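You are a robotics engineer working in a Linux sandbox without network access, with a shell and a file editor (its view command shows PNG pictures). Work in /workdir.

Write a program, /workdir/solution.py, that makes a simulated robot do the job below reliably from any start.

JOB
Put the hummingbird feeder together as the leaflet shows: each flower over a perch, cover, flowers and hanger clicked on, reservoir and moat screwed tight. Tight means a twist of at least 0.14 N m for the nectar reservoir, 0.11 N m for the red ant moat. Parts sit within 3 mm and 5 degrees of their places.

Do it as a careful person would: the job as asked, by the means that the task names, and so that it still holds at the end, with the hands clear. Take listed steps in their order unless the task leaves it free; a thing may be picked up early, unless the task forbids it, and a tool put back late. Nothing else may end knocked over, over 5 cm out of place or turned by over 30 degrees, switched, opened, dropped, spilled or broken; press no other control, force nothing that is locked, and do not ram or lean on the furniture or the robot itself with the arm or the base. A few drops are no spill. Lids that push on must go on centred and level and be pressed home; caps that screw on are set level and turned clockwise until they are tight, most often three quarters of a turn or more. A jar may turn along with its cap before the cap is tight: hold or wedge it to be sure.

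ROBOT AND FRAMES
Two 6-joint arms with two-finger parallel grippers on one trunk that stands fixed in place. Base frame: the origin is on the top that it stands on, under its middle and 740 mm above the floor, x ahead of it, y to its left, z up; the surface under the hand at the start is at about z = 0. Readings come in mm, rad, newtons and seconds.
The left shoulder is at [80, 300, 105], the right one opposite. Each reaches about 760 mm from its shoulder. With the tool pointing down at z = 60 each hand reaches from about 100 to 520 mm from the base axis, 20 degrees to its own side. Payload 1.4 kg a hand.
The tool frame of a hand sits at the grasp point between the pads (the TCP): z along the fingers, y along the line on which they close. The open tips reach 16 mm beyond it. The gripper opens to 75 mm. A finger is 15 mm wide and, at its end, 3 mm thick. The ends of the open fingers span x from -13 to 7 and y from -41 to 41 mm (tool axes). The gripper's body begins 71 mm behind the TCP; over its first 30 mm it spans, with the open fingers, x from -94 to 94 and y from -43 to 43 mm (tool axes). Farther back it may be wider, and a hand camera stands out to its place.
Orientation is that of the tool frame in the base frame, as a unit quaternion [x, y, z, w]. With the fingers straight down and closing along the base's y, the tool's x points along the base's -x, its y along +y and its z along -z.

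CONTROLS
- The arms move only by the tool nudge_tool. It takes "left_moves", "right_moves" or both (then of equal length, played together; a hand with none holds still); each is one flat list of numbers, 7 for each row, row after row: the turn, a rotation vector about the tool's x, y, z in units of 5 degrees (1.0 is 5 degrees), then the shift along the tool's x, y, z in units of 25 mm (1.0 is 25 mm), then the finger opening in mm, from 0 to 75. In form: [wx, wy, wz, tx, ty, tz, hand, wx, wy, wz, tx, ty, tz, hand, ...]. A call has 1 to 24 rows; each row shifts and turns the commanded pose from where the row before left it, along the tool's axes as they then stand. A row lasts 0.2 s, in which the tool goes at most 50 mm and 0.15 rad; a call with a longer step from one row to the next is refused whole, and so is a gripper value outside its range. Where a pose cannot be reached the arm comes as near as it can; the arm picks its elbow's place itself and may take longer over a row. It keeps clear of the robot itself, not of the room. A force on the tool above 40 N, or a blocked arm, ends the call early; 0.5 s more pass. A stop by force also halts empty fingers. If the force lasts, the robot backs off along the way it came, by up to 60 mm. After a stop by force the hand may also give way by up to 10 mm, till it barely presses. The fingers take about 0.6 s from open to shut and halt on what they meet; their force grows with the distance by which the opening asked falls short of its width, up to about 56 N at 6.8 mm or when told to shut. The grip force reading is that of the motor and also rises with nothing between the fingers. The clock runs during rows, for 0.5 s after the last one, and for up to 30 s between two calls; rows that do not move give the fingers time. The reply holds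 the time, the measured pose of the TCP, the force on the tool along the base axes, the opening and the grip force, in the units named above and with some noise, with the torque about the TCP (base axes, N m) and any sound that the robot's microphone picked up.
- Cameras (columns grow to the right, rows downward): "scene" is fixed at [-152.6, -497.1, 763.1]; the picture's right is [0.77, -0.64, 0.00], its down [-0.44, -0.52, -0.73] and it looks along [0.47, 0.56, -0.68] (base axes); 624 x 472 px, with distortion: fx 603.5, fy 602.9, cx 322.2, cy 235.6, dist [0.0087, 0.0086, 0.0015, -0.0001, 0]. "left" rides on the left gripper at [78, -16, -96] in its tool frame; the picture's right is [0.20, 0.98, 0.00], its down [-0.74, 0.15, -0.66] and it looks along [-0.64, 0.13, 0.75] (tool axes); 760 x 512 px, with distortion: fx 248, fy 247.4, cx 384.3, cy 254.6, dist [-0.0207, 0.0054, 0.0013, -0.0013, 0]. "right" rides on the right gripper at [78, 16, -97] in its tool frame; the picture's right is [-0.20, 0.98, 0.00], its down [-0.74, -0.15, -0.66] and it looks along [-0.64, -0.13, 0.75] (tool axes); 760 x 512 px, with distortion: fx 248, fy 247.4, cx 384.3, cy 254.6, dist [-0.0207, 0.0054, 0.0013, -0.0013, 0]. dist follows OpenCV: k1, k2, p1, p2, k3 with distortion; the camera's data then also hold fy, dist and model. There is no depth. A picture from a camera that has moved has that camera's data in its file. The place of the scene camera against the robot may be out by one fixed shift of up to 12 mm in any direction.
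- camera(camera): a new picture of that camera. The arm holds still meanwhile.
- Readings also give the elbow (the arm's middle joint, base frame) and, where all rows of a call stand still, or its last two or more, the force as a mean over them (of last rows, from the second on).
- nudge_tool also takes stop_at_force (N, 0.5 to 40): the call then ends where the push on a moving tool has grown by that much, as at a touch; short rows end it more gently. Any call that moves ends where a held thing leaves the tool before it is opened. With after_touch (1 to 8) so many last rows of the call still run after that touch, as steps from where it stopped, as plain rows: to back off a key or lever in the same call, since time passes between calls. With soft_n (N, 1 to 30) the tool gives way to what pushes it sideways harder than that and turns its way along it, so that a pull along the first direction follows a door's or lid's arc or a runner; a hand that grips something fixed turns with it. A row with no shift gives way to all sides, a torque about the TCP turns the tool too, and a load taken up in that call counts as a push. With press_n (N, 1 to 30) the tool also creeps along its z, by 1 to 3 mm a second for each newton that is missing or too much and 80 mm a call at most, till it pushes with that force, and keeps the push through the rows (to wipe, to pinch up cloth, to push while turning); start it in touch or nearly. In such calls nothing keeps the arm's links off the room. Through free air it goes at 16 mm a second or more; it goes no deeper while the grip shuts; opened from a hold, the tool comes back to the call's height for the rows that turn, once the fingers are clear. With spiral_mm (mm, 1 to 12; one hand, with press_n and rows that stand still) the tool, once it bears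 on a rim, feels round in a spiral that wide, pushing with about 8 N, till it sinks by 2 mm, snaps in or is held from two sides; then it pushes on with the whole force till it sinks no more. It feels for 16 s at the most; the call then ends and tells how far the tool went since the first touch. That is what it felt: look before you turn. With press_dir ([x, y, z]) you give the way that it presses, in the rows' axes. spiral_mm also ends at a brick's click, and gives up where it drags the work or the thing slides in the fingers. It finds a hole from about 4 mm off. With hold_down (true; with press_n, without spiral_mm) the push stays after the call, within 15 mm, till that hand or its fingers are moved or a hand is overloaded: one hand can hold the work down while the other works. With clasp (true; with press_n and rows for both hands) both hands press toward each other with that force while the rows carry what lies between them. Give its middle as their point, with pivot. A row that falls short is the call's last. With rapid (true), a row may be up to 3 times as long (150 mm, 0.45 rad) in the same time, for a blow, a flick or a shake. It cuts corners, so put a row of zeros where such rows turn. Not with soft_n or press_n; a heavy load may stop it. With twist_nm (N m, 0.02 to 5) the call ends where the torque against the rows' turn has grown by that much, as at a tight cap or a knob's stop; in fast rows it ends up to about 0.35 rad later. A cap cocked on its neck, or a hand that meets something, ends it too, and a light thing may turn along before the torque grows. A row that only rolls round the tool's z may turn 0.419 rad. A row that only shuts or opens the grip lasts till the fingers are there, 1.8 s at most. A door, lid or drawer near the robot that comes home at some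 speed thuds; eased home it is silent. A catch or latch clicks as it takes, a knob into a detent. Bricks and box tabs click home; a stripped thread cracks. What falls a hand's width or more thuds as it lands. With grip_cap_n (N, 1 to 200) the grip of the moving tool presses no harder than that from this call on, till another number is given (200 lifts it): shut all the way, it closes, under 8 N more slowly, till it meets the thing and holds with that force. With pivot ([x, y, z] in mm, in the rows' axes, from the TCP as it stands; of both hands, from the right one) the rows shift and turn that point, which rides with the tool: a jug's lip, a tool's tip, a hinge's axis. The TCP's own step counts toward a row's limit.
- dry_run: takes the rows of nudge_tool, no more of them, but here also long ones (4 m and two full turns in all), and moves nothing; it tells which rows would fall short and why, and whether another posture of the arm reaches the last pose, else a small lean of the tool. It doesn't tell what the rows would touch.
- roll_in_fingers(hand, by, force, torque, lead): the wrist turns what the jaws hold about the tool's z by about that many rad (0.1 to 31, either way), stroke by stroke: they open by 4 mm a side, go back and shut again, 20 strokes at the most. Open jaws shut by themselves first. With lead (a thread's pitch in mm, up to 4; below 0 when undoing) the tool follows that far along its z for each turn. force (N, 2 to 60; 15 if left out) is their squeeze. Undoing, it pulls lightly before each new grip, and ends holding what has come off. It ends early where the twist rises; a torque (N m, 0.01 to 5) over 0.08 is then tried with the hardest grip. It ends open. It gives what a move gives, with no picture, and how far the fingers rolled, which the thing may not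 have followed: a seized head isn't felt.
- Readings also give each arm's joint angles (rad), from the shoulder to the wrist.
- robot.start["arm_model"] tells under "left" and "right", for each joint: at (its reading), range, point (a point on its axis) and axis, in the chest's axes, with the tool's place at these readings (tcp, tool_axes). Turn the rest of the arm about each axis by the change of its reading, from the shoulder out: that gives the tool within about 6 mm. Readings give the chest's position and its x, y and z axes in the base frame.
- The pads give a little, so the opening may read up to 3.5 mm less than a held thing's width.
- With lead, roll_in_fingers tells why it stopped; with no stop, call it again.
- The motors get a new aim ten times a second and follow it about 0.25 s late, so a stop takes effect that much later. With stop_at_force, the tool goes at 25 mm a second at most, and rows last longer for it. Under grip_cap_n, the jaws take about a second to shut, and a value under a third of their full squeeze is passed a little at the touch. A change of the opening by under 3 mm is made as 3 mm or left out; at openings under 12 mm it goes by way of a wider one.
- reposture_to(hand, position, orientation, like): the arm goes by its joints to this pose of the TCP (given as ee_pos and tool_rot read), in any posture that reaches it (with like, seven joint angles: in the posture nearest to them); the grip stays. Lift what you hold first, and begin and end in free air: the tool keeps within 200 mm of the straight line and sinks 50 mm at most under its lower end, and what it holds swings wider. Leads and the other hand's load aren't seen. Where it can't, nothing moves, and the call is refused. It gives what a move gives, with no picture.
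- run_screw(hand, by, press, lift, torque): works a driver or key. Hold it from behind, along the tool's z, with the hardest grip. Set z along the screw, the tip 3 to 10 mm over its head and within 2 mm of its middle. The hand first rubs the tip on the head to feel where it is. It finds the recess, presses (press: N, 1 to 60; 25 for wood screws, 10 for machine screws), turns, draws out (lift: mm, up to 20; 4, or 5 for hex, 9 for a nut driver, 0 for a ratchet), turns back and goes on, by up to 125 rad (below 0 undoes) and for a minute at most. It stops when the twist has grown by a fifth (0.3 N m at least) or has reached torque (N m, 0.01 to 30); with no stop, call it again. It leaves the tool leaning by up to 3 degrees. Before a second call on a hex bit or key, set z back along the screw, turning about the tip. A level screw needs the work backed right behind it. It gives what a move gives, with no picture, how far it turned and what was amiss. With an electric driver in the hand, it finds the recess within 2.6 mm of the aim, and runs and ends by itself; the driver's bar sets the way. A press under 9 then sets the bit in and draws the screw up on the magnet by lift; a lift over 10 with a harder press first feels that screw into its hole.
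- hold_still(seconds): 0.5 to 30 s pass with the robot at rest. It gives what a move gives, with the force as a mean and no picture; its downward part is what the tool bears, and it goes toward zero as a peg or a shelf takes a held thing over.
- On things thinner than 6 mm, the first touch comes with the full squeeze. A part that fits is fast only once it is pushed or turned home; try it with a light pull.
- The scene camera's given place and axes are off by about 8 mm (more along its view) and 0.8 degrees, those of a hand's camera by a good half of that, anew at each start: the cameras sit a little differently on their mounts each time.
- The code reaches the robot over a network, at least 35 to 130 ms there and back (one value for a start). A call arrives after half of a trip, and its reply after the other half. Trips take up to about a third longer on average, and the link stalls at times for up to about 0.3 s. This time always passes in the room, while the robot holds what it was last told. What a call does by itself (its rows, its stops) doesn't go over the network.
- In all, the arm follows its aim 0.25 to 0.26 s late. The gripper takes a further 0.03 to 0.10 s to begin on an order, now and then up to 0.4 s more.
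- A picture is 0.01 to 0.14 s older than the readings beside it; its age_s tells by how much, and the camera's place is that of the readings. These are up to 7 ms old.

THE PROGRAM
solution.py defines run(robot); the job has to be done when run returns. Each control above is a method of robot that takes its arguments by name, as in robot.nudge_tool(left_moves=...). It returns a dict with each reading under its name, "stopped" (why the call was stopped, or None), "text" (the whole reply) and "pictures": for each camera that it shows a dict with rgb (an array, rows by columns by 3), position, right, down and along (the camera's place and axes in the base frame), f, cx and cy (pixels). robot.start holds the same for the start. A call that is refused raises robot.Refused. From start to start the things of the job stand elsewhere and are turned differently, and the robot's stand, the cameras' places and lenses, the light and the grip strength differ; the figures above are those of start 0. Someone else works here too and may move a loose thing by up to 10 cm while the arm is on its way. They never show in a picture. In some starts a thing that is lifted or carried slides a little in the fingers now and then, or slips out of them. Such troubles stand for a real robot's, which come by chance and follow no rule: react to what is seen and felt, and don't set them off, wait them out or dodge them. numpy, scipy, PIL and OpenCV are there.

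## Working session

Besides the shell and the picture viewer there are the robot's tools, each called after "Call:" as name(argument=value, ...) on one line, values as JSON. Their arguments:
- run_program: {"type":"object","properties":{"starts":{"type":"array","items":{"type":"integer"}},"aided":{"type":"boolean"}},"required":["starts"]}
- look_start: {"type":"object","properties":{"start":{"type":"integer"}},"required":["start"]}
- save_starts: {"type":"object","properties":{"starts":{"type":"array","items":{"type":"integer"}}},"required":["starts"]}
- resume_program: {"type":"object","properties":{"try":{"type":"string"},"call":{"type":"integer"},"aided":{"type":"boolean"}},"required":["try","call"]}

Start 0 reads:
clock: 0.0
left_ee_pos: [400.2, 296.7, 130.7]
left_tool_rot: [-0.004, 1.0, -0.004, 0.005]
left_wrist_force: [-0.3, 0.4, 0.2]
left_wrist_torque: [-0.02, 0.01, -0.01]
left_grip_width: 75.0
left_grasp_force: 0.0
left_joint angles: [0.005, 0.433, 0.0, 1.271, 1.428, 1.562, 0.012]
left_elbow: [191.0, 298.9, 344.8]
right_ee_pos: [399.3, -296.6, 130.3]
right_tool_rot: [0.004, 1.0, 0.004, 0.003]
right_wrist_force: [0.1, -0.7, -0.6]
right_wrist_torque: [0.02, 0.01, -0.02]
right_grip_width: 75.0
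right_grasp_force: 0.0
right_joint angles: [0.005, 0.433, 0.0, 1.272, 1.429, 1.562, 0.014]
right_elbow: [190.9, -299.1, 344.9]
chest position: [-0.1, -0.0, 105.0]
chest axes: [[1.0, 0.0, 0.0], [0.0, 1.0, 0.0], [0.0, 0.0, 1.0]]
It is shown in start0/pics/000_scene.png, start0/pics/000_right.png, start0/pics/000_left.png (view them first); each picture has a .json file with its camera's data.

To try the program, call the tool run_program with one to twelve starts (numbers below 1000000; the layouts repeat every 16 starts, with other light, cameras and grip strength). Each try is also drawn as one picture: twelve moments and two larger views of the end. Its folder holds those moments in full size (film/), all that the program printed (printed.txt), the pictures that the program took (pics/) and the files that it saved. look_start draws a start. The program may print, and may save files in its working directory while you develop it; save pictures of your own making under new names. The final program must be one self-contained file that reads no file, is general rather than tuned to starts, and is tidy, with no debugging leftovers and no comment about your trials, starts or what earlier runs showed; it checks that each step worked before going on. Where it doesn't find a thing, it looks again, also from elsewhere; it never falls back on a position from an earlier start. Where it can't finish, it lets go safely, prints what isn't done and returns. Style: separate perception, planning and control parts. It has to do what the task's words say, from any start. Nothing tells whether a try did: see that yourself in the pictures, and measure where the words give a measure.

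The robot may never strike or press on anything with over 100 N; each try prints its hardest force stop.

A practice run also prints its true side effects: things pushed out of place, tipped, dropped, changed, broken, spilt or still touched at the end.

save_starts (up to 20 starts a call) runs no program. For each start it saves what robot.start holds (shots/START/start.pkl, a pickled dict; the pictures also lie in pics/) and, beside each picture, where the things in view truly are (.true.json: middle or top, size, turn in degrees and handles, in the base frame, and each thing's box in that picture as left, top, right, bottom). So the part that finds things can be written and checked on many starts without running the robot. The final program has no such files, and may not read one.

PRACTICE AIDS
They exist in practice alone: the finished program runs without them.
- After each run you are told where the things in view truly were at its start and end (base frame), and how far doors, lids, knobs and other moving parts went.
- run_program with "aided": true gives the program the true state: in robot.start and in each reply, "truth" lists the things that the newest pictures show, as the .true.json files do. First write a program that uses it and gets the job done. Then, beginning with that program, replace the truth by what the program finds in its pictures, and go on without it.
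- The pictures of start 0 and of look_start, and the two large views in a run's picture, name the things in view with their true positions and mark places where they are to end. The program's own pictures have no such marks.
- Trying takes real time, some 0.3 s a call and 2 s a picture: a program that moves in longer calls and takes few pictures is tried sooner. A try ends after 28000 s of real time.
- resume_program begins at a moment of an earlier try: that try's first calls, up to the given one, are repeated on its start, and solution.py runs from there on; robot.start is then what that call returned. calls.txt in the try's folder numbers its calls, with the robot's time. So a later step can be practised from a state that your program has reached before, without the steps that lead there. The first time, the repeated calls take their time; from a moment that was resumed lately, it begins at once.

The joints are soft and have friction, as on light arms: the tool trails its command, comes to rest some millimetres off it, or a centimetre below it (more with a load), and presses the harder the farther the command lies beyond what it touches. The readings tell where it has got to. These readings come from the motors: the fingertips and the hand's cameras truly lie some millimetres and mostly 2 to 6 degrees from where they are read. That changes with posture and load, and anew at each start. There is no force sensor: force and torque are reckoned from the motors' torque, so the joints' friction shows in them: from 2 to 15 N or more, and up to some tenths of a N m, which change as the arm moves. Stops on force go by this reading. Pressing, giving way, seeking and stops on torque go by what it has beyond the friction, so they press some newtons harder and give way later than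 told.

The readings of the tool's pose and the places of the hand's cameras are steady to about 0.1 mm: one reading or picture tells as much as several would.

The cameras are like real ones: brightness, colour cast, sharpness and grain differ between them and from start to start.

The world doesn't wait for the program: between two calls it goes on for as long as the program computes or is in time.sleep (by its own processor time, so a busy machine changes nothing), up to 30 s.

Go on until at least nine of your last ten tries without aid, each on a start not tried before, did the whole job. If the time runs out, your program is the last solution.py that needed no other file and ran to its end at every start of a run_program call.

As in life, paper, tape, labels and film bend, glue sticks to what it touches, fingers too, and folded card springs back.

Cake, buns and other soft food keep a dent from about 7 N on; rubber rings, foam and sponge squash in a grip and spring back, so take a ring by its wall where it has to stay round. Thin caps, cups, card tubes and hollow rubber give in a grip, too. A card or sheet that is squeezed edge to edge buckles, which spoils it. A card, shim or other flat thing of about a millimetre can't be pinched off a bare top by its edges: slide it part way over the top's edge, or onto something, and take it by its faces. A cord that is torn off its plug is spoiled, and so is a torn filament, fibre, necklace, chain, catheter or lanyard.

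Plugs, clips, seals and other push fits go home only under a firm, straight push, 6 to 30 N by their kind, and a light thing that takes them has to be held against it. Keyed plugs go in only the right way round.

```bash
cd /workdir; ls -laR . | head -50; nproc; free -g; python3 -c "import numpy, scipy, cv2, PIL; print(numpy.__version__, scipy.__version__, cv2.__version__, PIL.__version__)"; cat start0/pics/*.json
```

```text
.:
total 16
drwxr-xr-x  4 agent agent 4096 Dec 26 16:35 .
drwxr-xr-x 22 root  root  4096 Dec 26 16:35 ..
drwxr-xr-x  2 agent agent 4096 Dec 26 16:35 pics
drwxr-xr-x  3 agent agent 4096 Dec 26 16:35 start0

./pics:
total 8
drwxr-xr-x 2 agent agent 4096 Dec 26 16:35 .
drwxr-xr-x 4 agent agent 4096 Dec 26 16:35 ..

./start0:
total 12
drwxr-xr-x 3 agent agent 4096 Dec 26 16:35 .
drwxr-xr-x 4 agent agent 4096 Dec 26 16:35 ..
drwxr-xr-x 2 agent agent 4096 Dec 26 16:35 pics

./start0/pics:
total 1492
drwxr-xr-x 2 agent agent   4096 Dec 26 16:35 .
drwxr-xr-x 3 agent agent   4096 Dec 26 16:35 ..
-rw-r--r-- 1 agent agent    274 Jan  1  1970 000_left.json
-rw-r--r-- 1 agent agent 585144 Jan  1  1970 000_left.png
-rw-r--r-- 1 agent agent    275 Jan  1  1970 000_right.json
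-rw-r--r-- 1 agent agent 464455 Jan  1  1970 000_right.png
-rw-r--r-- 1 agent agent    275 Jan  1  1970 000_scene.json
-rw-r--r-- 1 agent agent 450807 Jan  1  1970 000_scene.png
2
               total        used        free      shared  buff/cache   available
Mem:               3           0           3           0           0           3
Swap:              0           0           0
2.3.5 1.16.1 4.12.0 12.3.0
{"position": [322.0, 279.9, 226.8], "right": [-0.2097, 0.9777, -0.011], "down": [0.7326, 0.1646, 0.6604], "along": [0.6475, 0.1304, -0.7509], "f": 248.0, "cx": 384.3, "cy": 254.6, "fy": 247.4, "dist": [-0.0207, 0.0054, 0.0013, -0.0013, 0], "model": "radial", "age_s": 0.111}{"position": [320.0, -279.7, 227.2], "right": [0.212, 0.9772, 0.0088], "down": [0.7343, -0.1652, 0.6584], "along": [0.6449, -0.1331, -0.7526], "f": 248.0, "cx": 384.3, "cy": 254.6, "fy": 247.4, "dist": [-0.0207, 0.0054, 0.0013, -0.0013, 0], "model": "radial", "age_s": 0.083}{"position": [-152.6, -497.1, 763.1], "right": [0.7664, -0.6424, 0.0], "down": [-0.4395, -0.5243, -0.7293], "along": [0.4685, 0.5589, -0.6842], "f": 603.5, "cx": 322.2, "cy": 235.6, "fy": 602.9, "dist": [0.0087, 0.0086, 0.0015, -0.0001, 0], "model": "radial", "age_s": 0.096}
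```

View /workdir/start0/pics/000_scene.png

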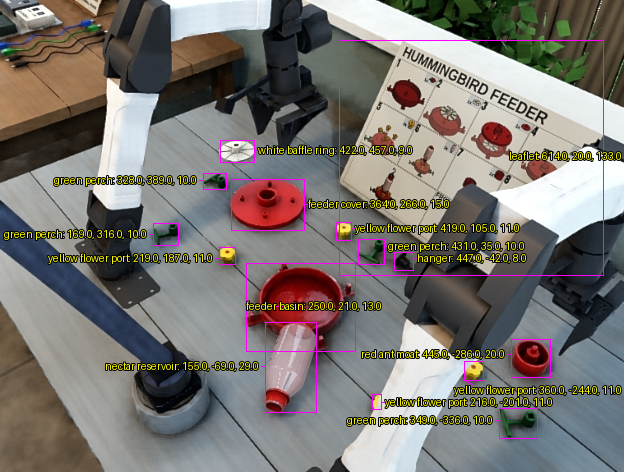

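View /workdir/start0/pics/000_right.png

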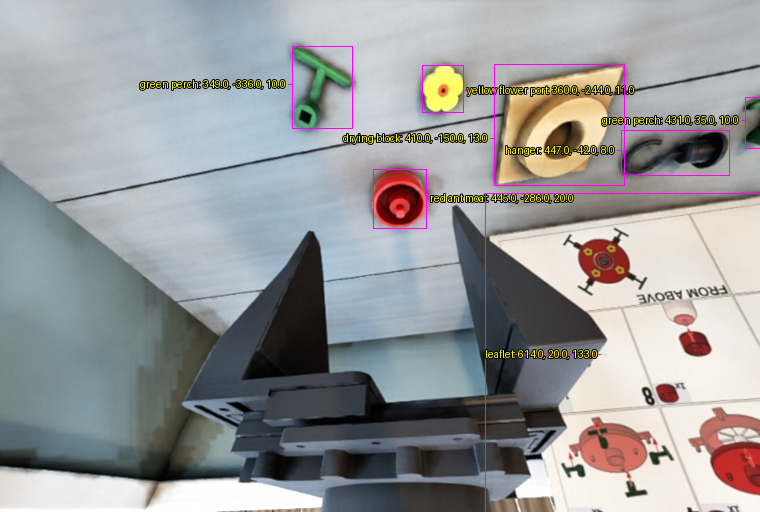

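View /workdir/start0/pics/000_left.png

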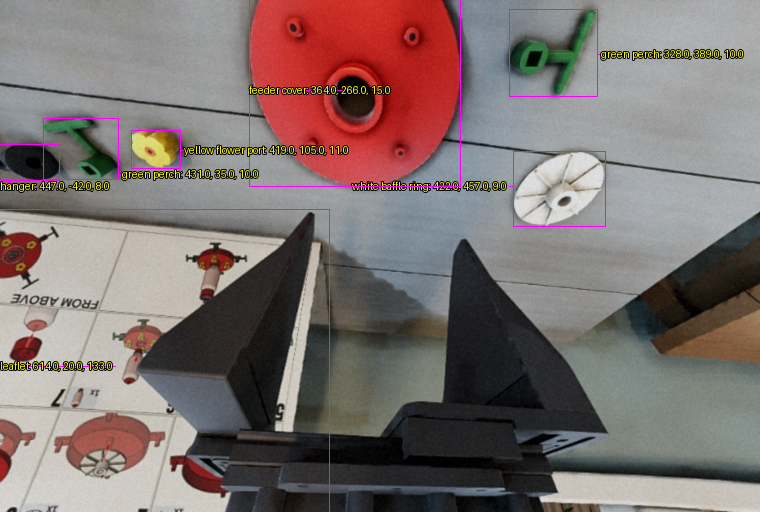

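Call:
save_starts(starts=[0,1,2,3,4,5,6,7,8,9,10,11,12,13,14,15])

```text
shots/0: start.pkl, pics/000_scene.true.json, pics/000_right.true.json, pics/000_left.true.json
shots/1: start.pkl, pics/000_scene.true.json, pics/000_right.true.json, pics/000_left.true.json
shots/2: start.pkl, pics/000_scene.true.json, pics/000_right.true.json, pics/000_left.true.json
shots/3: start.pkl, pics/000_scene.true.json, pics/000_right.true.json, pics/000_left.true.json
shots/4: start.pkl, pics/000_scene.true.json, pics/000_right.true.json, pics/000_left.true.json
shots/5: start.pkl, pics/000_scene.true.json, pics/000_right.true.json, pics/000_left.true.json
shots/6: start.pkl, pics/000_scene.true.json, pics/000_right.true.json, pics/000_left.true.json
shots/7: start.pkl, pics/000_scene.true.json, pics/000_right.true.json, pics/000_left.true.json
shots/8: start.pkl, pics/000_scene.true.json, pics/000_right.true.json, pics/000_left.true.json
shots/9: start.pkl, pics/000_scene.true.json, pics/000_right.true.json, pics/000_left.true.json
shots/10: start.pkl, pics/000_scene.true.json, pics/000_right.true.json, pics/000_left.true.json
shots/11: start.pkl, pics/000_scene.true.json, pics/000_right.true.json, pics/000_left.true.json
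shots/12: start.pkl, pics/000_scene.true.json, pics/000_right.true.json, pics/000_left.true.json
shots/13: start.pkl, pics/000_scene.true.json, pics/000_right.true.json, pics/000_left.true.json
shots/14: start.pkl, pics/000_scene.true.json, pics/000_right.true.json, pics/000_left.true.json
shots/15: start.pkl, pics/000_scene.true.json, pics/000_right.true.json, pics/000_left.true.json
```

Call:
look_start(start=1)

```text
clock: 0.0
left_ee_pos: [400.1, 296.3, 130.6]
left_tool_rot: [-0.004, 1.0, -0.005, 0.004]
left_wrist_force: [-0.6, -0.6, -0.3]
left_wrist_torque: [0.0, -0.03, 0.01]
left_grip_width: 75.0
left_grasp_force: 0.1
left_joint angles: [0.005, 0.435, 0.0, 1.271, 1.428, 1.56, 0.012]
left_elbow: [191.0, 299.0, 345.1]
right_ee_pos: [399.4, -296.8, 130.8]
right_tool_rot: [0.004, 1.0, 0.003, 0.004]
right_wrist_force: [-0.6, 0.6, 0.3]
right_wrist_torque: [-0.03, 0.01, -0.01]
right_grip_width: 75.0
right_grasp_force: 0.0
right_joint angles: [0.003, 0.435, 0.0, 1.271, 1.431, 1.564, 0.012]
right_elbow: [190.9, -299.0, 345.0]
chest position: [0.1, -0.1, 105.0]
chest axes: [[1.0, 0.0, 0.0], [0.0, 1.0, 0.0], [0.0, 0.0, 1.0]]
pictures: runs/002_start1/pics/000_scene.png, runs/002_start1/pics/000_right.png, runs/002_start1/pics/000_left.png
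```

```bash
cd /workdir; ls -R shots/0 runs; cat shots/0/pics/000_scene.true.json; echo; cat shots/0/pics/000_right.true.json; python3 -c "
import pickle
d=pickle.load(open('shots/0/start.pkl','rb'))
for k,v in d.items():
    if k!='pictures': print(k, repr(v))
for k,v in d['pictures'].items():
    print(k, {a:(b if a!='rgb' else b.shape) for a,b in v.items()})
"
```

```text
runs:
002_start1

runs/002_start1:
pics

runs/002_start1/pics:
000_left.json
000_left.png
000_right.json
000_right.png
000_scene.json
000_scene.png

shots/0:
pics
start.pkl

shots/0/pics:
000_left.json
000_left.png
000_left.true.json
000_right.json
000_right.png
000_right.true.json
000_scene.json
000_scene.png
000_scene.true.json
{"time_s": 0.0, "things": [{"name": "feeder basin", "centre": [250.0, 21.0, 13.0], "size": [144.0, 144.0, 26.0], "yaw": -64.0, "tilt": 0, "foot_top_z": [0.0, 26.0], "box": [246, 263, 355, 351]}, {"name": "white baffle ring", "centre": [422.0, 457.0, 9.0], "size": [70.0, 70.0, 18.0], "yaw": -120.0, "tilt": 0, "foot_top_z": [0.0, 18.0], "box": [220, 140, 254, 162]}, {"name": "green perch", "centre": [169.0, 316.0, 10.0], "size": [43.0, 44.0, 19.0], "yaw": 160.0, "tilt": 0, "foot_top_z": [0.0, 19.0], "box": [153, 223, 178, 245]}, {"name": "green perch", "centre": [328.0, 389.0, 10.0], "size": [43.0, 44.0, 19.0], "yaw": 97.0, "tilt": 0, "foot_top_z": [0.0, 19.0], "box": [203, 173, 226, 189]}, {"name": "green perch", "centre": [349.0, -336.0, 10.0], "size": [43.0, 44.0, 19.0], "yaw": 141.0, "tilt": 0, "foot_top_z": [0.0, 19.0], "box": [499, 408, 537, 438]}, {"name": "green perch", "centre": [431.0, 35.0, 10.0], "size": [43.0, 44.0, 19.0], "yaw": -166.0, "tilt": 0, "foot_top_z": [0.0, 19.0], "box": [358, 239, 384, 264]}, {"name": "feeder cover", "centre": [364.0, 266.0, 15.0], "size":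 [141.0, 141.0, 29.0], "yaw": -87.0, "tilt": 0, "foot_top_z": [0.0, 29.0], "box": [231, 179, 304, 230]}, {"name": "yellow flower port", "centre": [219.0, 187.0, 11.0], "size": [28.0, 28.0, 22.0], "yaw": -86.0, "tilt": 0, "foot_top_z": [0.0, 22.0], "box": [219, 247, 235, 264]}, {"name": "yellow flower port", "centre": [216.0, -201.0, 11.0], "size": [28.0, 28.0, 22.0], "yaw": -122.0, "tilt": 0, "foot_top_z": [0.0, 22.0], "box": [372, 394, 381, 409]}, {"name": "yellow flower port", "centre": [419.0, 105.0, 11.0], "size": [28.0, 28.0, 22.0], "yaw": -137.0, "tilt": 0, "foot_top_z": [0.0, 22.0], "box": [336, 222, 351, 240]}, {"name": "yellow flower port", "centre": [360.0, -244.0, 11.0], "size": [28.0, 28.0, 22.0], "yaw": -26.0, "tilt": 0, "foot_top_z": [0.0, 22.0], "box": [464, 361, 483, 380]}, {"name": "nectar reservoir", "centre": [155.0, -69.0, 29.0], "size": [58.0, 58.0, 149.0], "yaw": -58.0, "tilt": 89, "foot_top_z": [-5.0, 63.0], "box": [265, 322, 316, 412]}, {"name": "red ant moat", "centre": [445.0, -286.0, 20.0], "size": [48.0, 48.0, 40.0], "yaw": -120.0, "tilt": 0, "foot_top_z": [0.0, 40.0], "box": [511, 339, 550, 377]}, {"name": "hanger", "centre": [447.0, -42.0, 8.0], "size": [34.0, 28.0, 63.0], "yaw": 2.0, "tilt": 101, "foot_top_z": [-12.0, 28.0], "box": [394, 252, 413, 270]}, {"name": "drying block", "centre": [410.0, -150.0, 13.0], "size": [80.0, 80.0, 26.0], "yaw": -90.0, "tilt": 0, "foot_top_z": [0.0, 26.0]}, {"name": "leaflet", "centre": [614.0, 20.0, 133.0], "size": [420.0, 193.0, 265.0], "yaw": -90.0, "tilt": 0, "foot_top_z": [0.0, 265.0], "box": [339, 40, 603, 275]}]}
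{"time_s": 0.0, "things": [{"name": "feeder basin", "centre": [250.0, 21.0, 13.0], "size": [144.0, 144.0, 26.0], "yaw": -64.0, "tilt": 0, "foot_top_z": [0.0, 26.0]}, {"name": "white baffle ring", "centre": [422.0, 457.0, 9.0], "size": [70.0, 70.0, 18.0], "yaw": -120.0, "tilt": 0, "foot_top_z": [0.0, 18.0]}, {"name": "green perch", "centre": [169.0, 316.0, 10.0], "size": [43.0, 44.0, 19.0], "yaw": 160.0, "tilt": 0, "foot_top_z": [0.0, 19.0]}, {"name": "green perch", "centre": [328.0, 389.0, 10.0], "size": [43.0, 44.0, 19.0], "yaw": 97.0, "tilt": 0, "foot_top_z": [0.0, 19.0]}, {"name": "green perch", "centre": [349.0, -336.0, 10.0], "size": [43.0, 44.0, 19.0], "yaw": 141.0, "tilt": 0, "foot_top_z": [0.0, 19.0], "box": [292, 46, 352, 128]}, {"name": "green perch", "centre": [431.0, 35.0, 10.0], "size": [43.0, 44.0, 19.0], "yaw": -166.0, "tilt": 0, "foot_top_z": [0.0, 19.0], "box": [745, 97, 768, 148]}, {"name": "feeder cover", "centre": [364.0, 266.0, 15.0], "size": [141.0, 141.0, 29.0], "yaw": -87.0, "tilt": 0, "foot_top_z": [0.0, 29.0]}, {"name": "yellow flower port", "centre": [219.0, 187.0, 11.0], "size": [28.0, 28.0, 22.0], "yaw": -86.0, "tilt": 0, "foot_top_z": [0.0, 22.0]}, {"name": "yellow flower port", "centre": [216.0, -201.0, 11.0], "size": [28.0, 28.0, 22.0], "yaw": -122.0, "tilt": 0, "foot_top_z": [0.0, 22.0]}, {"name": "yellow flower port", "centre": [419.0, 105.0, 11.0], "size": [28.0, 28.0, 22.0], "yaw": -137.0, "tilt": 0, "foot_top_z": [0.0, 22.0]}, {"name": "yellow flower port", "centre": [360.0, -244.0, 11.0], "size": [28.0, 28.0, 22.0], "yaw": -26.0, "tilt": 0, "foot_top_z": [0.0, 22.0], "box": [422, 65, 463, 112]}, {"name": "nectar reservoir", "centre": [155.0, -69.0, 29.0], "size": [58.0, 58.0, 149.0], "yaw": -58.0, "tilt": 89, "foot_top_z": [-5.0, 63.0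]}, {"name": "red ant moat", "centre": [445.0, -286.0, 20.0], "size": [48.0, 48.0, 40.0], "yaw": -120.0, "tilt": 0, "foot_top_z": [0.0, 40.0], "box": [373, 169, 426, 228]}, {"name": "hanger", "centre": [447.0, -42.0, 8.0], "size": [34.0, 28.0, 63.0], "yaw": 2.0, "tilt": 101, "foot_top_z": [-12.0, 28.0], "box": [621, 130, 729, 175]}, {"name": "drying block", "centre": [410.0, -150.0, 13.0], "size": [80.0, 80.0, 26.0], "yaw": -90.0, "tilt": 0, "foot_top_z": [0.0, 26.0], "box": [494, 64, 624, 185]}, {"name": "leaflet", "centre": [614.0, 20.0, 133.0], "size": [420.0, 193.0, 265.0], "yaw": -90.0, "tilt": 0, "foot_top_z": [0.0, 265.0], "box": [485, 193, 773, 517]}]}stopped None
text 'clock: 0.0\nleft_ee_pos: [400.2, 296.7, 130.7]\nleft_tool_rot: [-0.004, 1.0, -0.004, 0.005]\nleft_wrist_force: [-0.3, 0.4, 0.2]\nleft_wrist_torque: [-0.02, 0.01, -0.01]\nleft_grip_width: 75.0\nleft_grasp_force: 0.0\nleft_joint angles: [0.005, 0.433, 0.0, 1.271, 1.428, 1.562, 0.012]\nleft_elbow: [191.0, 298.9, 344.8]\nright_ee_pos: [399.3, -296.6, 130.3]\nright_tool_rot: [0.004, 1.0, 0.004, 0.003]\nright_wrist_force: [0.1, -0.7, -0.6]\nright_wrist_torque: [0.02, 0.01, -0.02]\nright_grip_width: 75.0\nright_grasp_force: 0.0\nright_joint angles: [0.005, 0.433, 0.0, 1.272, 1.429, 1.562, 0.014]\nright_elbow: [190.9, -299.1, 344.9]\nchest position: [-0.1, -0.0, 105.0]\nchest axes: [[1.0, 0.0, 0.0], [0.0, 1.0, 0.0], [0.0, 0.0, 1.0]]'
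clock 0.0
left_ee_pos [400.2, 296.7, 130.7]
left_tool_rot [-0.004, 1.0, -0.004, 0.005]
left_wrist_force [-0.3, 0.4, 0.2]
left_wrist_torque [-0.02, 0.01, -0.01]
left_grip_width 75.0
left_grasp_force 0.0
left_joint angles [0.005, 0.433, 0.0, 1.271, 1.428, 1.562, 0.012]
left_elbow [191.0, 298.9, 344.8]
right_ee_pos [399.3, -296.6, 130.3]
right_tool_rot [0.004, 1.0, 0.004, 0.003]
right_wrist_force [0.1, -0.7, -0.6]
right_wrist_torque [0.02, 0.01, -0.02]
right_grip_width 75.0
right_grasp_force 0.0
right_joint angles [0.005, 0.433, 0.0, 1.272, 1.429, 1.562, 0.014]
right_elbow [190.9, -299.1, 344.9]
chest position [-0.1, -0.0, 105.0]
chest axes [[1.0, 0.0, 0.0], [0.0, 1.0, 0.0], [0.0, 0.0, 1.0]]
arm_model {'left': {'at': [0.00454, 0.43319, 0.0, 1.2706, 1.42803, 1.5619, 0.01169], 'range': [[-2.58309, 3.01942], [-1.53589, 2.05949], [0.0, 0.0], [0.03491, 3.05433], [-1.53589, 1.53589], [0.03491, 3.10669], [-2.05949, 2.05949]], 'point': [[60.0, 300.0, -40.9], [80.0, 299.9, 0.0], [80.0, 299.9, 0.0], [190.8, 299.4, 239.7], [441.6, 298.2, 266.6], [481.8, 298.1, 193.0], [442.7, 298.0, 157.4]], 'axis': [[0.0, 0.0, -1.0], [0.0045, 1.0, 0.0], [0.0, 0.0, 0.0], [0.0045, 1.0, 0.0], [0.0045, 1.0, 0.0], [0.9999, -0.0045, 0.0098], [-0.0098, 0.009, 0.9999]], 'slides': [False, False, False, False, False, False, False], 'tcp': [400.0, 296.5, 25.9], 'tool_axes': [[-0.9999, -0.0072, -0.0097], [-0.0071, 0.9999, -0.0091], [0.0098, -0.009, -0.9999]]}, 'right': {'at': [0.00436, 0.43371, 0.0, 1.27235, 1.4289, 1.56207, 0.01379], 'range': [[-2.58309, 3.01942], [-1.53589, 2.05949], [0.0, 0.0], [0.03491, 3.05433], [-1.53589, 1.53589], [0.03491, 3.10669], [-2.05949, 2.05949]], 'point': [[60.0, -300.0, -40.9], [80.0, -299.9, 0.0], [80.0, -299.9, 0.0], [190.9, -299.4, 239.6], [441.8, -298.3, 266.0], [481.8, -298.1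, 192.3], [442.5, -298.0, 156.7]], 'axis': [[0.0, 0.0, 1.0], [-0.0044, 1.0, 0.0], [0.0, 0.0, 0.0], [-0.0044, 1.0, 0.0], [-0.0044, 1.0, 0.0], [-1.0, -0.0044, -0.0067], [0.0066, 0.0087, -0.9999]], 'slides': [False, False, False, False, False, False, False], 'tcp': [399.4, -296.5, 25.4], 'tool_axes': [[-0.9999, 0.0094, -0.0065], [0.0093, 0.9999, 0.0088], [0.0066, 0.0087, -0.9999]]}}
scene {'position': array([-152.6, -497.1,  763.1]), 'right': array([ 0.7664, -0.6424,  0.    ]), 'down': array([-0.4395, -0.5243, -0.7293]), 'along': array([ 0.4685,  0.5589, -0.6842]), 'f': 603.5, 'cx': 322.2, 'cy': 235.6, 'fy': 602.9, 'dist': array([ 0.0087,  0.0086,  0.0015, -0.0001,  0.    ]), 'model': 'radial', 'age_s': 0.096, 'rgb': (472, 624, 3)}
right {'position': array([ 320. , -279.7,  227.2]), 'right': array([0.212 , 0.9772, 0.0088]), 'down': array([ 0.7343, -0.1652,  0.6584]), 'along': array([ 0.6449, -0.1331, -0.7526]), 'f': 248.0, 'cx': 384.3, 'cy': 254.6, 'fy': 247.4, 'dist': array([-0.0207,  0.0054,  0.0013, -0.0013,  0.    ]), 'model': 'radial', 'age_s': 0.083, 'rgb': (512, 760, 3)}
left {'position': array([322. , 279.9, 226.8]), 'right': array([-0.2097,  0.9777, -0.011 ]), 'down': array([0.7326, 0.1646, 0.6604]), 'along': array([ 0.6475,  0.1304, -0.7509]), 'f': 248.0, 'cx': 384.3, 'cy': 254.6, 'fy': 247.4, 'dist': array([-0.0207,  0.0054,  0.0013, -0.0013,  0.    ]), 'model': 'radial', 'age_s': 0.111, 'rgb': (512, 760, 3)}
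```

View /workdir/runs/002_start1/pics/000_scene.png

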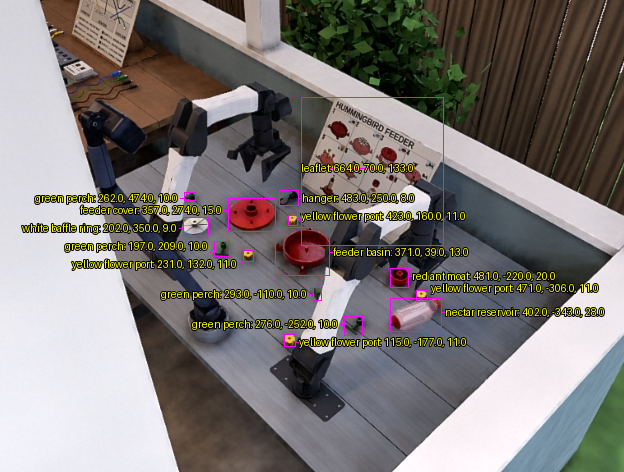

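```bash
cd /workdir; cat > lay.py <<'E'
import json,pickle,numpy as np
for s in range(16):
    t=json.load(open(f'shots/{s}/pics/000_scene.true.json'))
    d=pickle.load(open(f'shots/{s}/start.pkl','rb'))
    p=d['pictures']['scene']
    print('== ',s,p['position'],p['f'],p['rgb'].shape, d['pictures']['left']['f'],d['pictures']['left']['rgb'].shape,d['pictures']['right']['f'])
    for x in t['things']:
        print('   ',x['name'][:14].ljust(14),x['centre'],x['size'],x['yaw'],x['tilt'],[k for k in x if k not in('name','centre','size','yaw','tilt','foot_top_z','box')]) if s<4 or x['name'] in('feeder basin','leaflet','drying block') else None
E
python3 lay.py
python3 -c "
from PIL import Image
for k in range(2):
  W=Image.new('RGB',(624*3,472*3))
  for i in range(9):
    s=k*9+i
    if s<16: W.paste(Image.open(f'shots/{s}/pics/000_scene.png'),(624*(i%3),472*(i//3)))
  W.save(f'/tmp/sc{k}.png')
"
```

```text
==  0 [-152.6 -497.1  763.1] 603.5 (472, 624, 3) 248.0 (512, 760, 3) 248.0
    feeder basin   [250.0, 21.0, 13.0] [144.0, 144.0, 26.0] -64.0 0 []
    white baffle r [422.0, 457.0, 9.0] [70.0, 70.0, 18.0] -120.0 0 []
    green perch    [169.0, 316.0, 10.0] [43.0, 44.0, 19.0] 160.0 0 []
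    green perch    [328.0, 389.0, 10.0] [43.0, 44.0, 19.0] 97.0 0 []
    green perch    [349.0, -336.0, 10.0] [43.0, 44.0, 19.0] 141.0 0 []
    green perch    [431.0, 35.0, 10.0] [43.0, 44.0, 19.0] -166.0 0 []
    feeder cover   [364.0, 266.0, 15.0] [141.0, 141.0, 29.0] -87.0 0 []
    yellow flower  [219.0, 187.0, 11.0] [28.0, 28.0, 22.0] -86.0 0 []
    yellow flower  [216.0, -201.0, 11.0] [28.0, 28.0, 22.0] -122.0 0 []
    yellow flower  [419.0, 105.0, 11.0] [28.0, 28.0, 22.0] -137.0 0 []
    yellow flower  [360.0, -244.0, 11.0] [28.0, 28.0, 22.0] -26.0 0 []
    nectar reservo [155.0, -69.0, 29.0] [58.0, 58.0, 149.0] -58.0 89 []
    red ant moat   [445.0, -286.0, 20.0] [48.0, 48.0, 40.0] -120.0 0 []
    hanger         [447.0, -42.0, 8.0] [34.0, 28.0, 63.0] 2.0 101 []
    drying block   [410.0, -150.0, 13.0] [80.0, 80.0, 26.0] -90.0 0 []
    leaflet        [614.0, 20.0, 133.0] [420.0, 193.0, 265.0] -90.0 0 []
==  1 [-519.2 -957.8 1305.1] 642.3 (472, 624, 3) 248.0 (512, 760, 3) 248.0
    feeder basin   [371.0, 39.0, 13.0] [144.0, 144.0, 26.0] 85.0 0 []
    white baffle r [202.0, 350.0, 9.0] [70.0, 70.0, 18.0] 52.0 0 []
    green perch    [262.0, 474.0, 10.0] [43.0, 44.0, 19.0] 130.0 0 []
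    green perch    [197.0, 209.0, 10.0] [43.0, 44.0, 19.0] -141.0 0 []
    green perch    [276.0, -252.0, 10.0] [43.0, 44.0, 19.0] -179.0 0 []
    green perch    [293.0, -110.0, 10.0] [43.0, 44.0, 19.0] 149.0 0 []
    feeder cover   [357.0, 274.0, 15.0] [141.0, 141.0, 29.0] 6.0 0 []
    yellow flower  [423.0, 160.0, 11.0] [28.0, 28.0, 22.0] -155.0 0 []
    yellow flower  [115.0, -177.0, 11.0] [28.0, 28.0, 22.0] 41.0 0 []
    yellow flower  [471.0, -306.0, 11.0] [28.0, 28.0, 22.0] 128.0 0 []
    yellow flower  [231.0, 132.0, 11.0] [28.0, 28.0, 22.0] 110.0 0 []
    nectar reservo [402.0, -343.0, 28.0] [58.0, 58.0, 149.0] -103.0 89 []
    red ant moat   [481.0, -220.0, 20.0] [48.0, 48.0, 40.0] -100.0 0 []
    hanger         [483.0, 250.0, 8.0] [34.0, 28.0, 63.0] -97.0 101 []
    drying block   [460.0, -100.0, 13.0] [80.0, 80.0, 26.0] -90.0 0 []
    leaflet        [664.0, 70.0, 133.0] [420.0, 193.0, 265.0] -90.0 0 []
==  2 [ -479.5 -1067.1  1389.2] 642.3 (472, 624, 3) 248.0 (512, 760, 3) 248.0
    feeder basin   [314.0, -204.0, 13.0] [144.0, 144.0, 26.0] -180.0 0 []
    white baffle r [157.0, -186.0, 9.0] [70.0, 70.0, 18.0] -79.0 0 []
    green perch    [139.0, 99.0, 10.0] [43.0, 44.0, 19.0] -38.0 0 []
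    green perch    [451.0, 212.0, 10.0] [43.0, 44.0, 19.0] 80.0 0 []
    green perch    [81.0, -445.0, 10.0] [43.0, 44.0, 19.0] 22.0 0 []
    green perch    [541.0, -446.0, 10.0] [43.0, 44.0, 19.0] -80.0 0 []
    feeder cover   [406.0, 51.0, 15.0] [141.0, 141.0, 29.0] -97.0 0 []
    yellow flower  [159.0, -83.0, 11.0] [28.0, 28.0, 22.0] -35.0 0 []
    yellow flower  [274.0, -363.0, 11.0] [28.0, 28.0, 22.0] 137.0 0 []
    yellow flower  [253.0, -100.0, 11.0] [28.0, 28.0, 22.0] -9.0 0 []
    yellow flower  [176.0, -308.0, 11.0] [28.0, 28.0, 22.0] -62.0 0 []
    nectar reservo [327.0, -576.0, 29.0] [58.0, 58.0, 149.0] -34.0 90 []
    red ant moat   [449.0, -163.0, 20.0] [48.0, 48.0, 40.0] 38.0 0 []
    hanger         [329.0, -76.0, 8.0] [34.0, 28.0, 63.0] 2.0 101 []
    drying block   [410.0, -350.0, 13.0] [80.0, 80.0, 26.0] -90.0 0 []
    leaflet        [614.0, -180.0, 133.0] [420.0, 193.0, 265.0] -90.0 0 []
==  3 [  -49.5 -1069.4   972.3] 642.3 (472, 624, 3) 248.0 (512, 760, 3) 248.0
    feeder basin   [263.0, -73.0, 13.0] [144.0, 144.0, 26.0] 61.0 0 []
    white baffle r [501.0, -208.0, 9.0] [70.0, 70.0, 18.0] 172.0 0 []
    green perch    [224.0, 364.0, 10.0] [43.0, 44.0, 19.0] 14.0 0 []
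    green perch    [179.0, 188.0, 10.0] [43.0, 44.0, 19.0] 50.0 0 []
    green perch    [401.0, -391.0, 10.0] [43.0, 44.0, 19.0] 128.0 0 []
    green perch    [309.0, -529.0, 10.0] [43.0, 44.0, 19.0] 42.0 0 []
    feeder cover   [407.0, 154.0, 15.0] [141.0, 141.0, 29.0] 107.0 0 []
    yellow flower  [255.0, -304.0, 11.0] [28.0, 28.0, 22.0] 51.0 0 []
    yellow flower  [177.0, -404.0, 11.0] [28.0, 28.0, 22.0] 18.0 0 []
    yellow flower  [314.0, -251.0, 11.0] [28.0, 28.0, 22.0] 108.0 0 []
    yellow flower  [481.0, -19.0, 11.0] [28.0, 28.0, 22.0] -14.0 0 []
    nectar reservo [489.0, -365.0, 29.0] [58.0, 58.0, 149.0] 84.0 90 []
    red ant moat   [623.0, -413.0, 20.0] [48.0, 48.0, 40.0] 161.0 0 []
    hanger         [460.0, -89.0, 8.0] [34.0, 28.0, 63.0] 117.0 101 []
    drying block   [460.0, -300.0, 13.0] [80.0, 80.0, 26.0] -90.0 0 []
    leaflet        [664.0, -130.0, 133.0] [420.0, 193.0, 265.0] -90.0 0 []
==  4 [  60.9 -558.8  890.1] 456.6 (472, 624, 3) 248.0 (512, 760, 3) 248.0
    feeder basin   [422.0, 68.0, 13.0] [144.0, 144.0, 26.0] 2.0 0 []
    drying block   [460.0, -150.0, 13.0] [80.0, 80.0, 26.0] -90.0 0 []
    leaflet        [660.0, 25.0, 133.0] [420.0, 193.0, 265.0] -91.0 0 []
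==  5 [-228.2 -526.3 1223.7] 642.3 (472, 624, 3) 248.0 (512, 760, 3) 248.0
    feeder basin   [332.0, -14.0, 13.0] [144.0, 144.0, 26.0] -94.0 0 []
    drying block   [460.0, -200.0, 13.0] [80.0, 80.0, 26.0] -90.0 0 []
    leaflet        [662.0, -18.0, 133.0] [420.0, 193.0, 265.0] -91.0 0 []
==  6 [-226.7 -849.6 1529.5] 642.3 (472, 624, 3) 248.0 (512, 760, 3) 248.0
    feeder basin   [350.0, -30.0, 13.0] [144.0, 144.0, 26.0] -90.0 0 []
    drying block   [460.0, -200.0, 13.0] [80.0, 80.0, 26.0] -90.0 0 []
    leaflet        [660.0, 49.0, 133.0] [420.0, 193.0, 265.0] -88.0 0 []
==  7 [ -84.   710.4 1136.3] 642.3 (472, 624, 3) 248.0 (512, 760, 3) 248.0
    feeder basin   [275.0, 17.0, 13.0] [144.0, 144.0, 26.0] -167.0 0 []
    drying block   [460.0, -200.0, 13.0] [80.0, 80.0, 26.0] -90.0 0 []
    leaflet        [653.0, -64.0, 133.0] [420.0, 193.0, 265.0] -90.0 0 []
==  8 [-465.5  976.8 1589.2] 642.3 (472, 624, 3) 248.0 (512, 760, 3) 248.0
    feeder basin   [261.0, 261.0, 13.0] [144.0, 144.0, 26.0] -114.0 0 []
    drying block   [478.0, 126.0, 13.0] [80.0, 80.0, 26.0] -80.0 0 []
    leaflet        [664.0, 270.0, 133.0] [420.0, 193.0, 265.0] -90.0 0 []
==  9 [ -26.  -691.2 1136.9] 642.3 (472, 624, 3) 248.0 (512, 760, 3) 248.0
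    feeder basin   [350.0, 70.0, 13.0] [144.0, 144.0, 26.0] -90.0 0 []
    drying block   [439.0, -98.0, 13.0] [80.0, 80.0, 26.0] -87.0 0 []
    leaflet        [664.0, 70.0, 133.0] [420.0, 193.0, 265.0] -90.0 0 []
==  10 [-452.3  616.5 1147.1] 642.3 (472, 624, 3) 248.0 (512, 760, 3) 248.0
    feeder basin   [240.0, 62.0, 13.0] [144.0, 144.0, 26.0] 75.0 0 []
    drying block   [410.0, -150.0, 13.0] [80.0, 80.0, 26.0] -90.0 0 []
    leaflet        [614.0, 20.0, 133.0] [420.0, 193.0, 265.0] -90.0 0 []
==  11 [  548.9 -1512.8  1040.5] 642.3 (472, 624, 3) 248.0 (512, 760, 3) 248.0
    feeder basin   [369.0, 10.0, 13.0] [144.0, 144.0, 26.0] -28.0 0 []
    drying block   [608.0, -170.0, 13.0] [80.0, 80.0, 26.0] -45.0 0 []
    leaflet        [631.0, 87.0, 133.0] [420.0, 193.0, 265.0] -46.0 0 []
==  12 [ 74.9 557.2 827.1] 525.5 (472, 624, 3) 248.0 (512, 760, 3) 248.0
    feeder basin   [425.0, -122.0, 13.0] [144.0, 144.0, 26.0] -86.0 0 []
    drying block   [394.0, -274.0, 13.0] [80.0, 80.0, 26.0] -116.0 0 []
    leaflet        [664.0, -130.0, 133.0] [420.0, 193.0, 265.0] -90.0 0 []
==  13 [-252.5 -777.4 1015. ] 642.3 (472, 624, 3) 248.0 (512, 760, 3) 248.0
    feeder basin   [351.0, 46.0, 13.0] [144.0, 144.0, 26.0] -96.0 0 []
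    drying block   [460.0, -100.0, 13.0] [80.0, 80.0, 26.0] -90.0 0 []
    leaflet        [646.0, 58.0, 133.0] [420.0, 193.0, 265.0] -91.0 0 []
==  14 [-617.4  294.5  993. ] 642.3 (472, 624, 3) 248.0 (512, 760, 3) 248.0
    feeder basin   [376.0, -42.0, 13.0] [144.0, 144.0, 26.0] -1.0 0 []
    drying block   [537.0, -170.0, 13.0] [80.0, 80.0, 26.0] -45.0 0 []
    leaflet        [561.0, 95.0, 133.0] [420.0, 193.0, 265.0] -45.0 0 []
==  15 [-228.7 -739.5 1020.6] 642.3 (472, 624, 3) 248.0 (512, 760, 3) 248.0
    feeder basin   [267.0, 96.0, 13.0] [144.0, 144.0, 26.0] -41.0 0 []
    drying block   [460.0, -100.0, 13.0] [80.0, 80.0, 26.0] -90.0 0 []
    leaflet        [668.0, 62.0, 133.0] [420.0, 193.0, 265.0] -90.0 0 []
```

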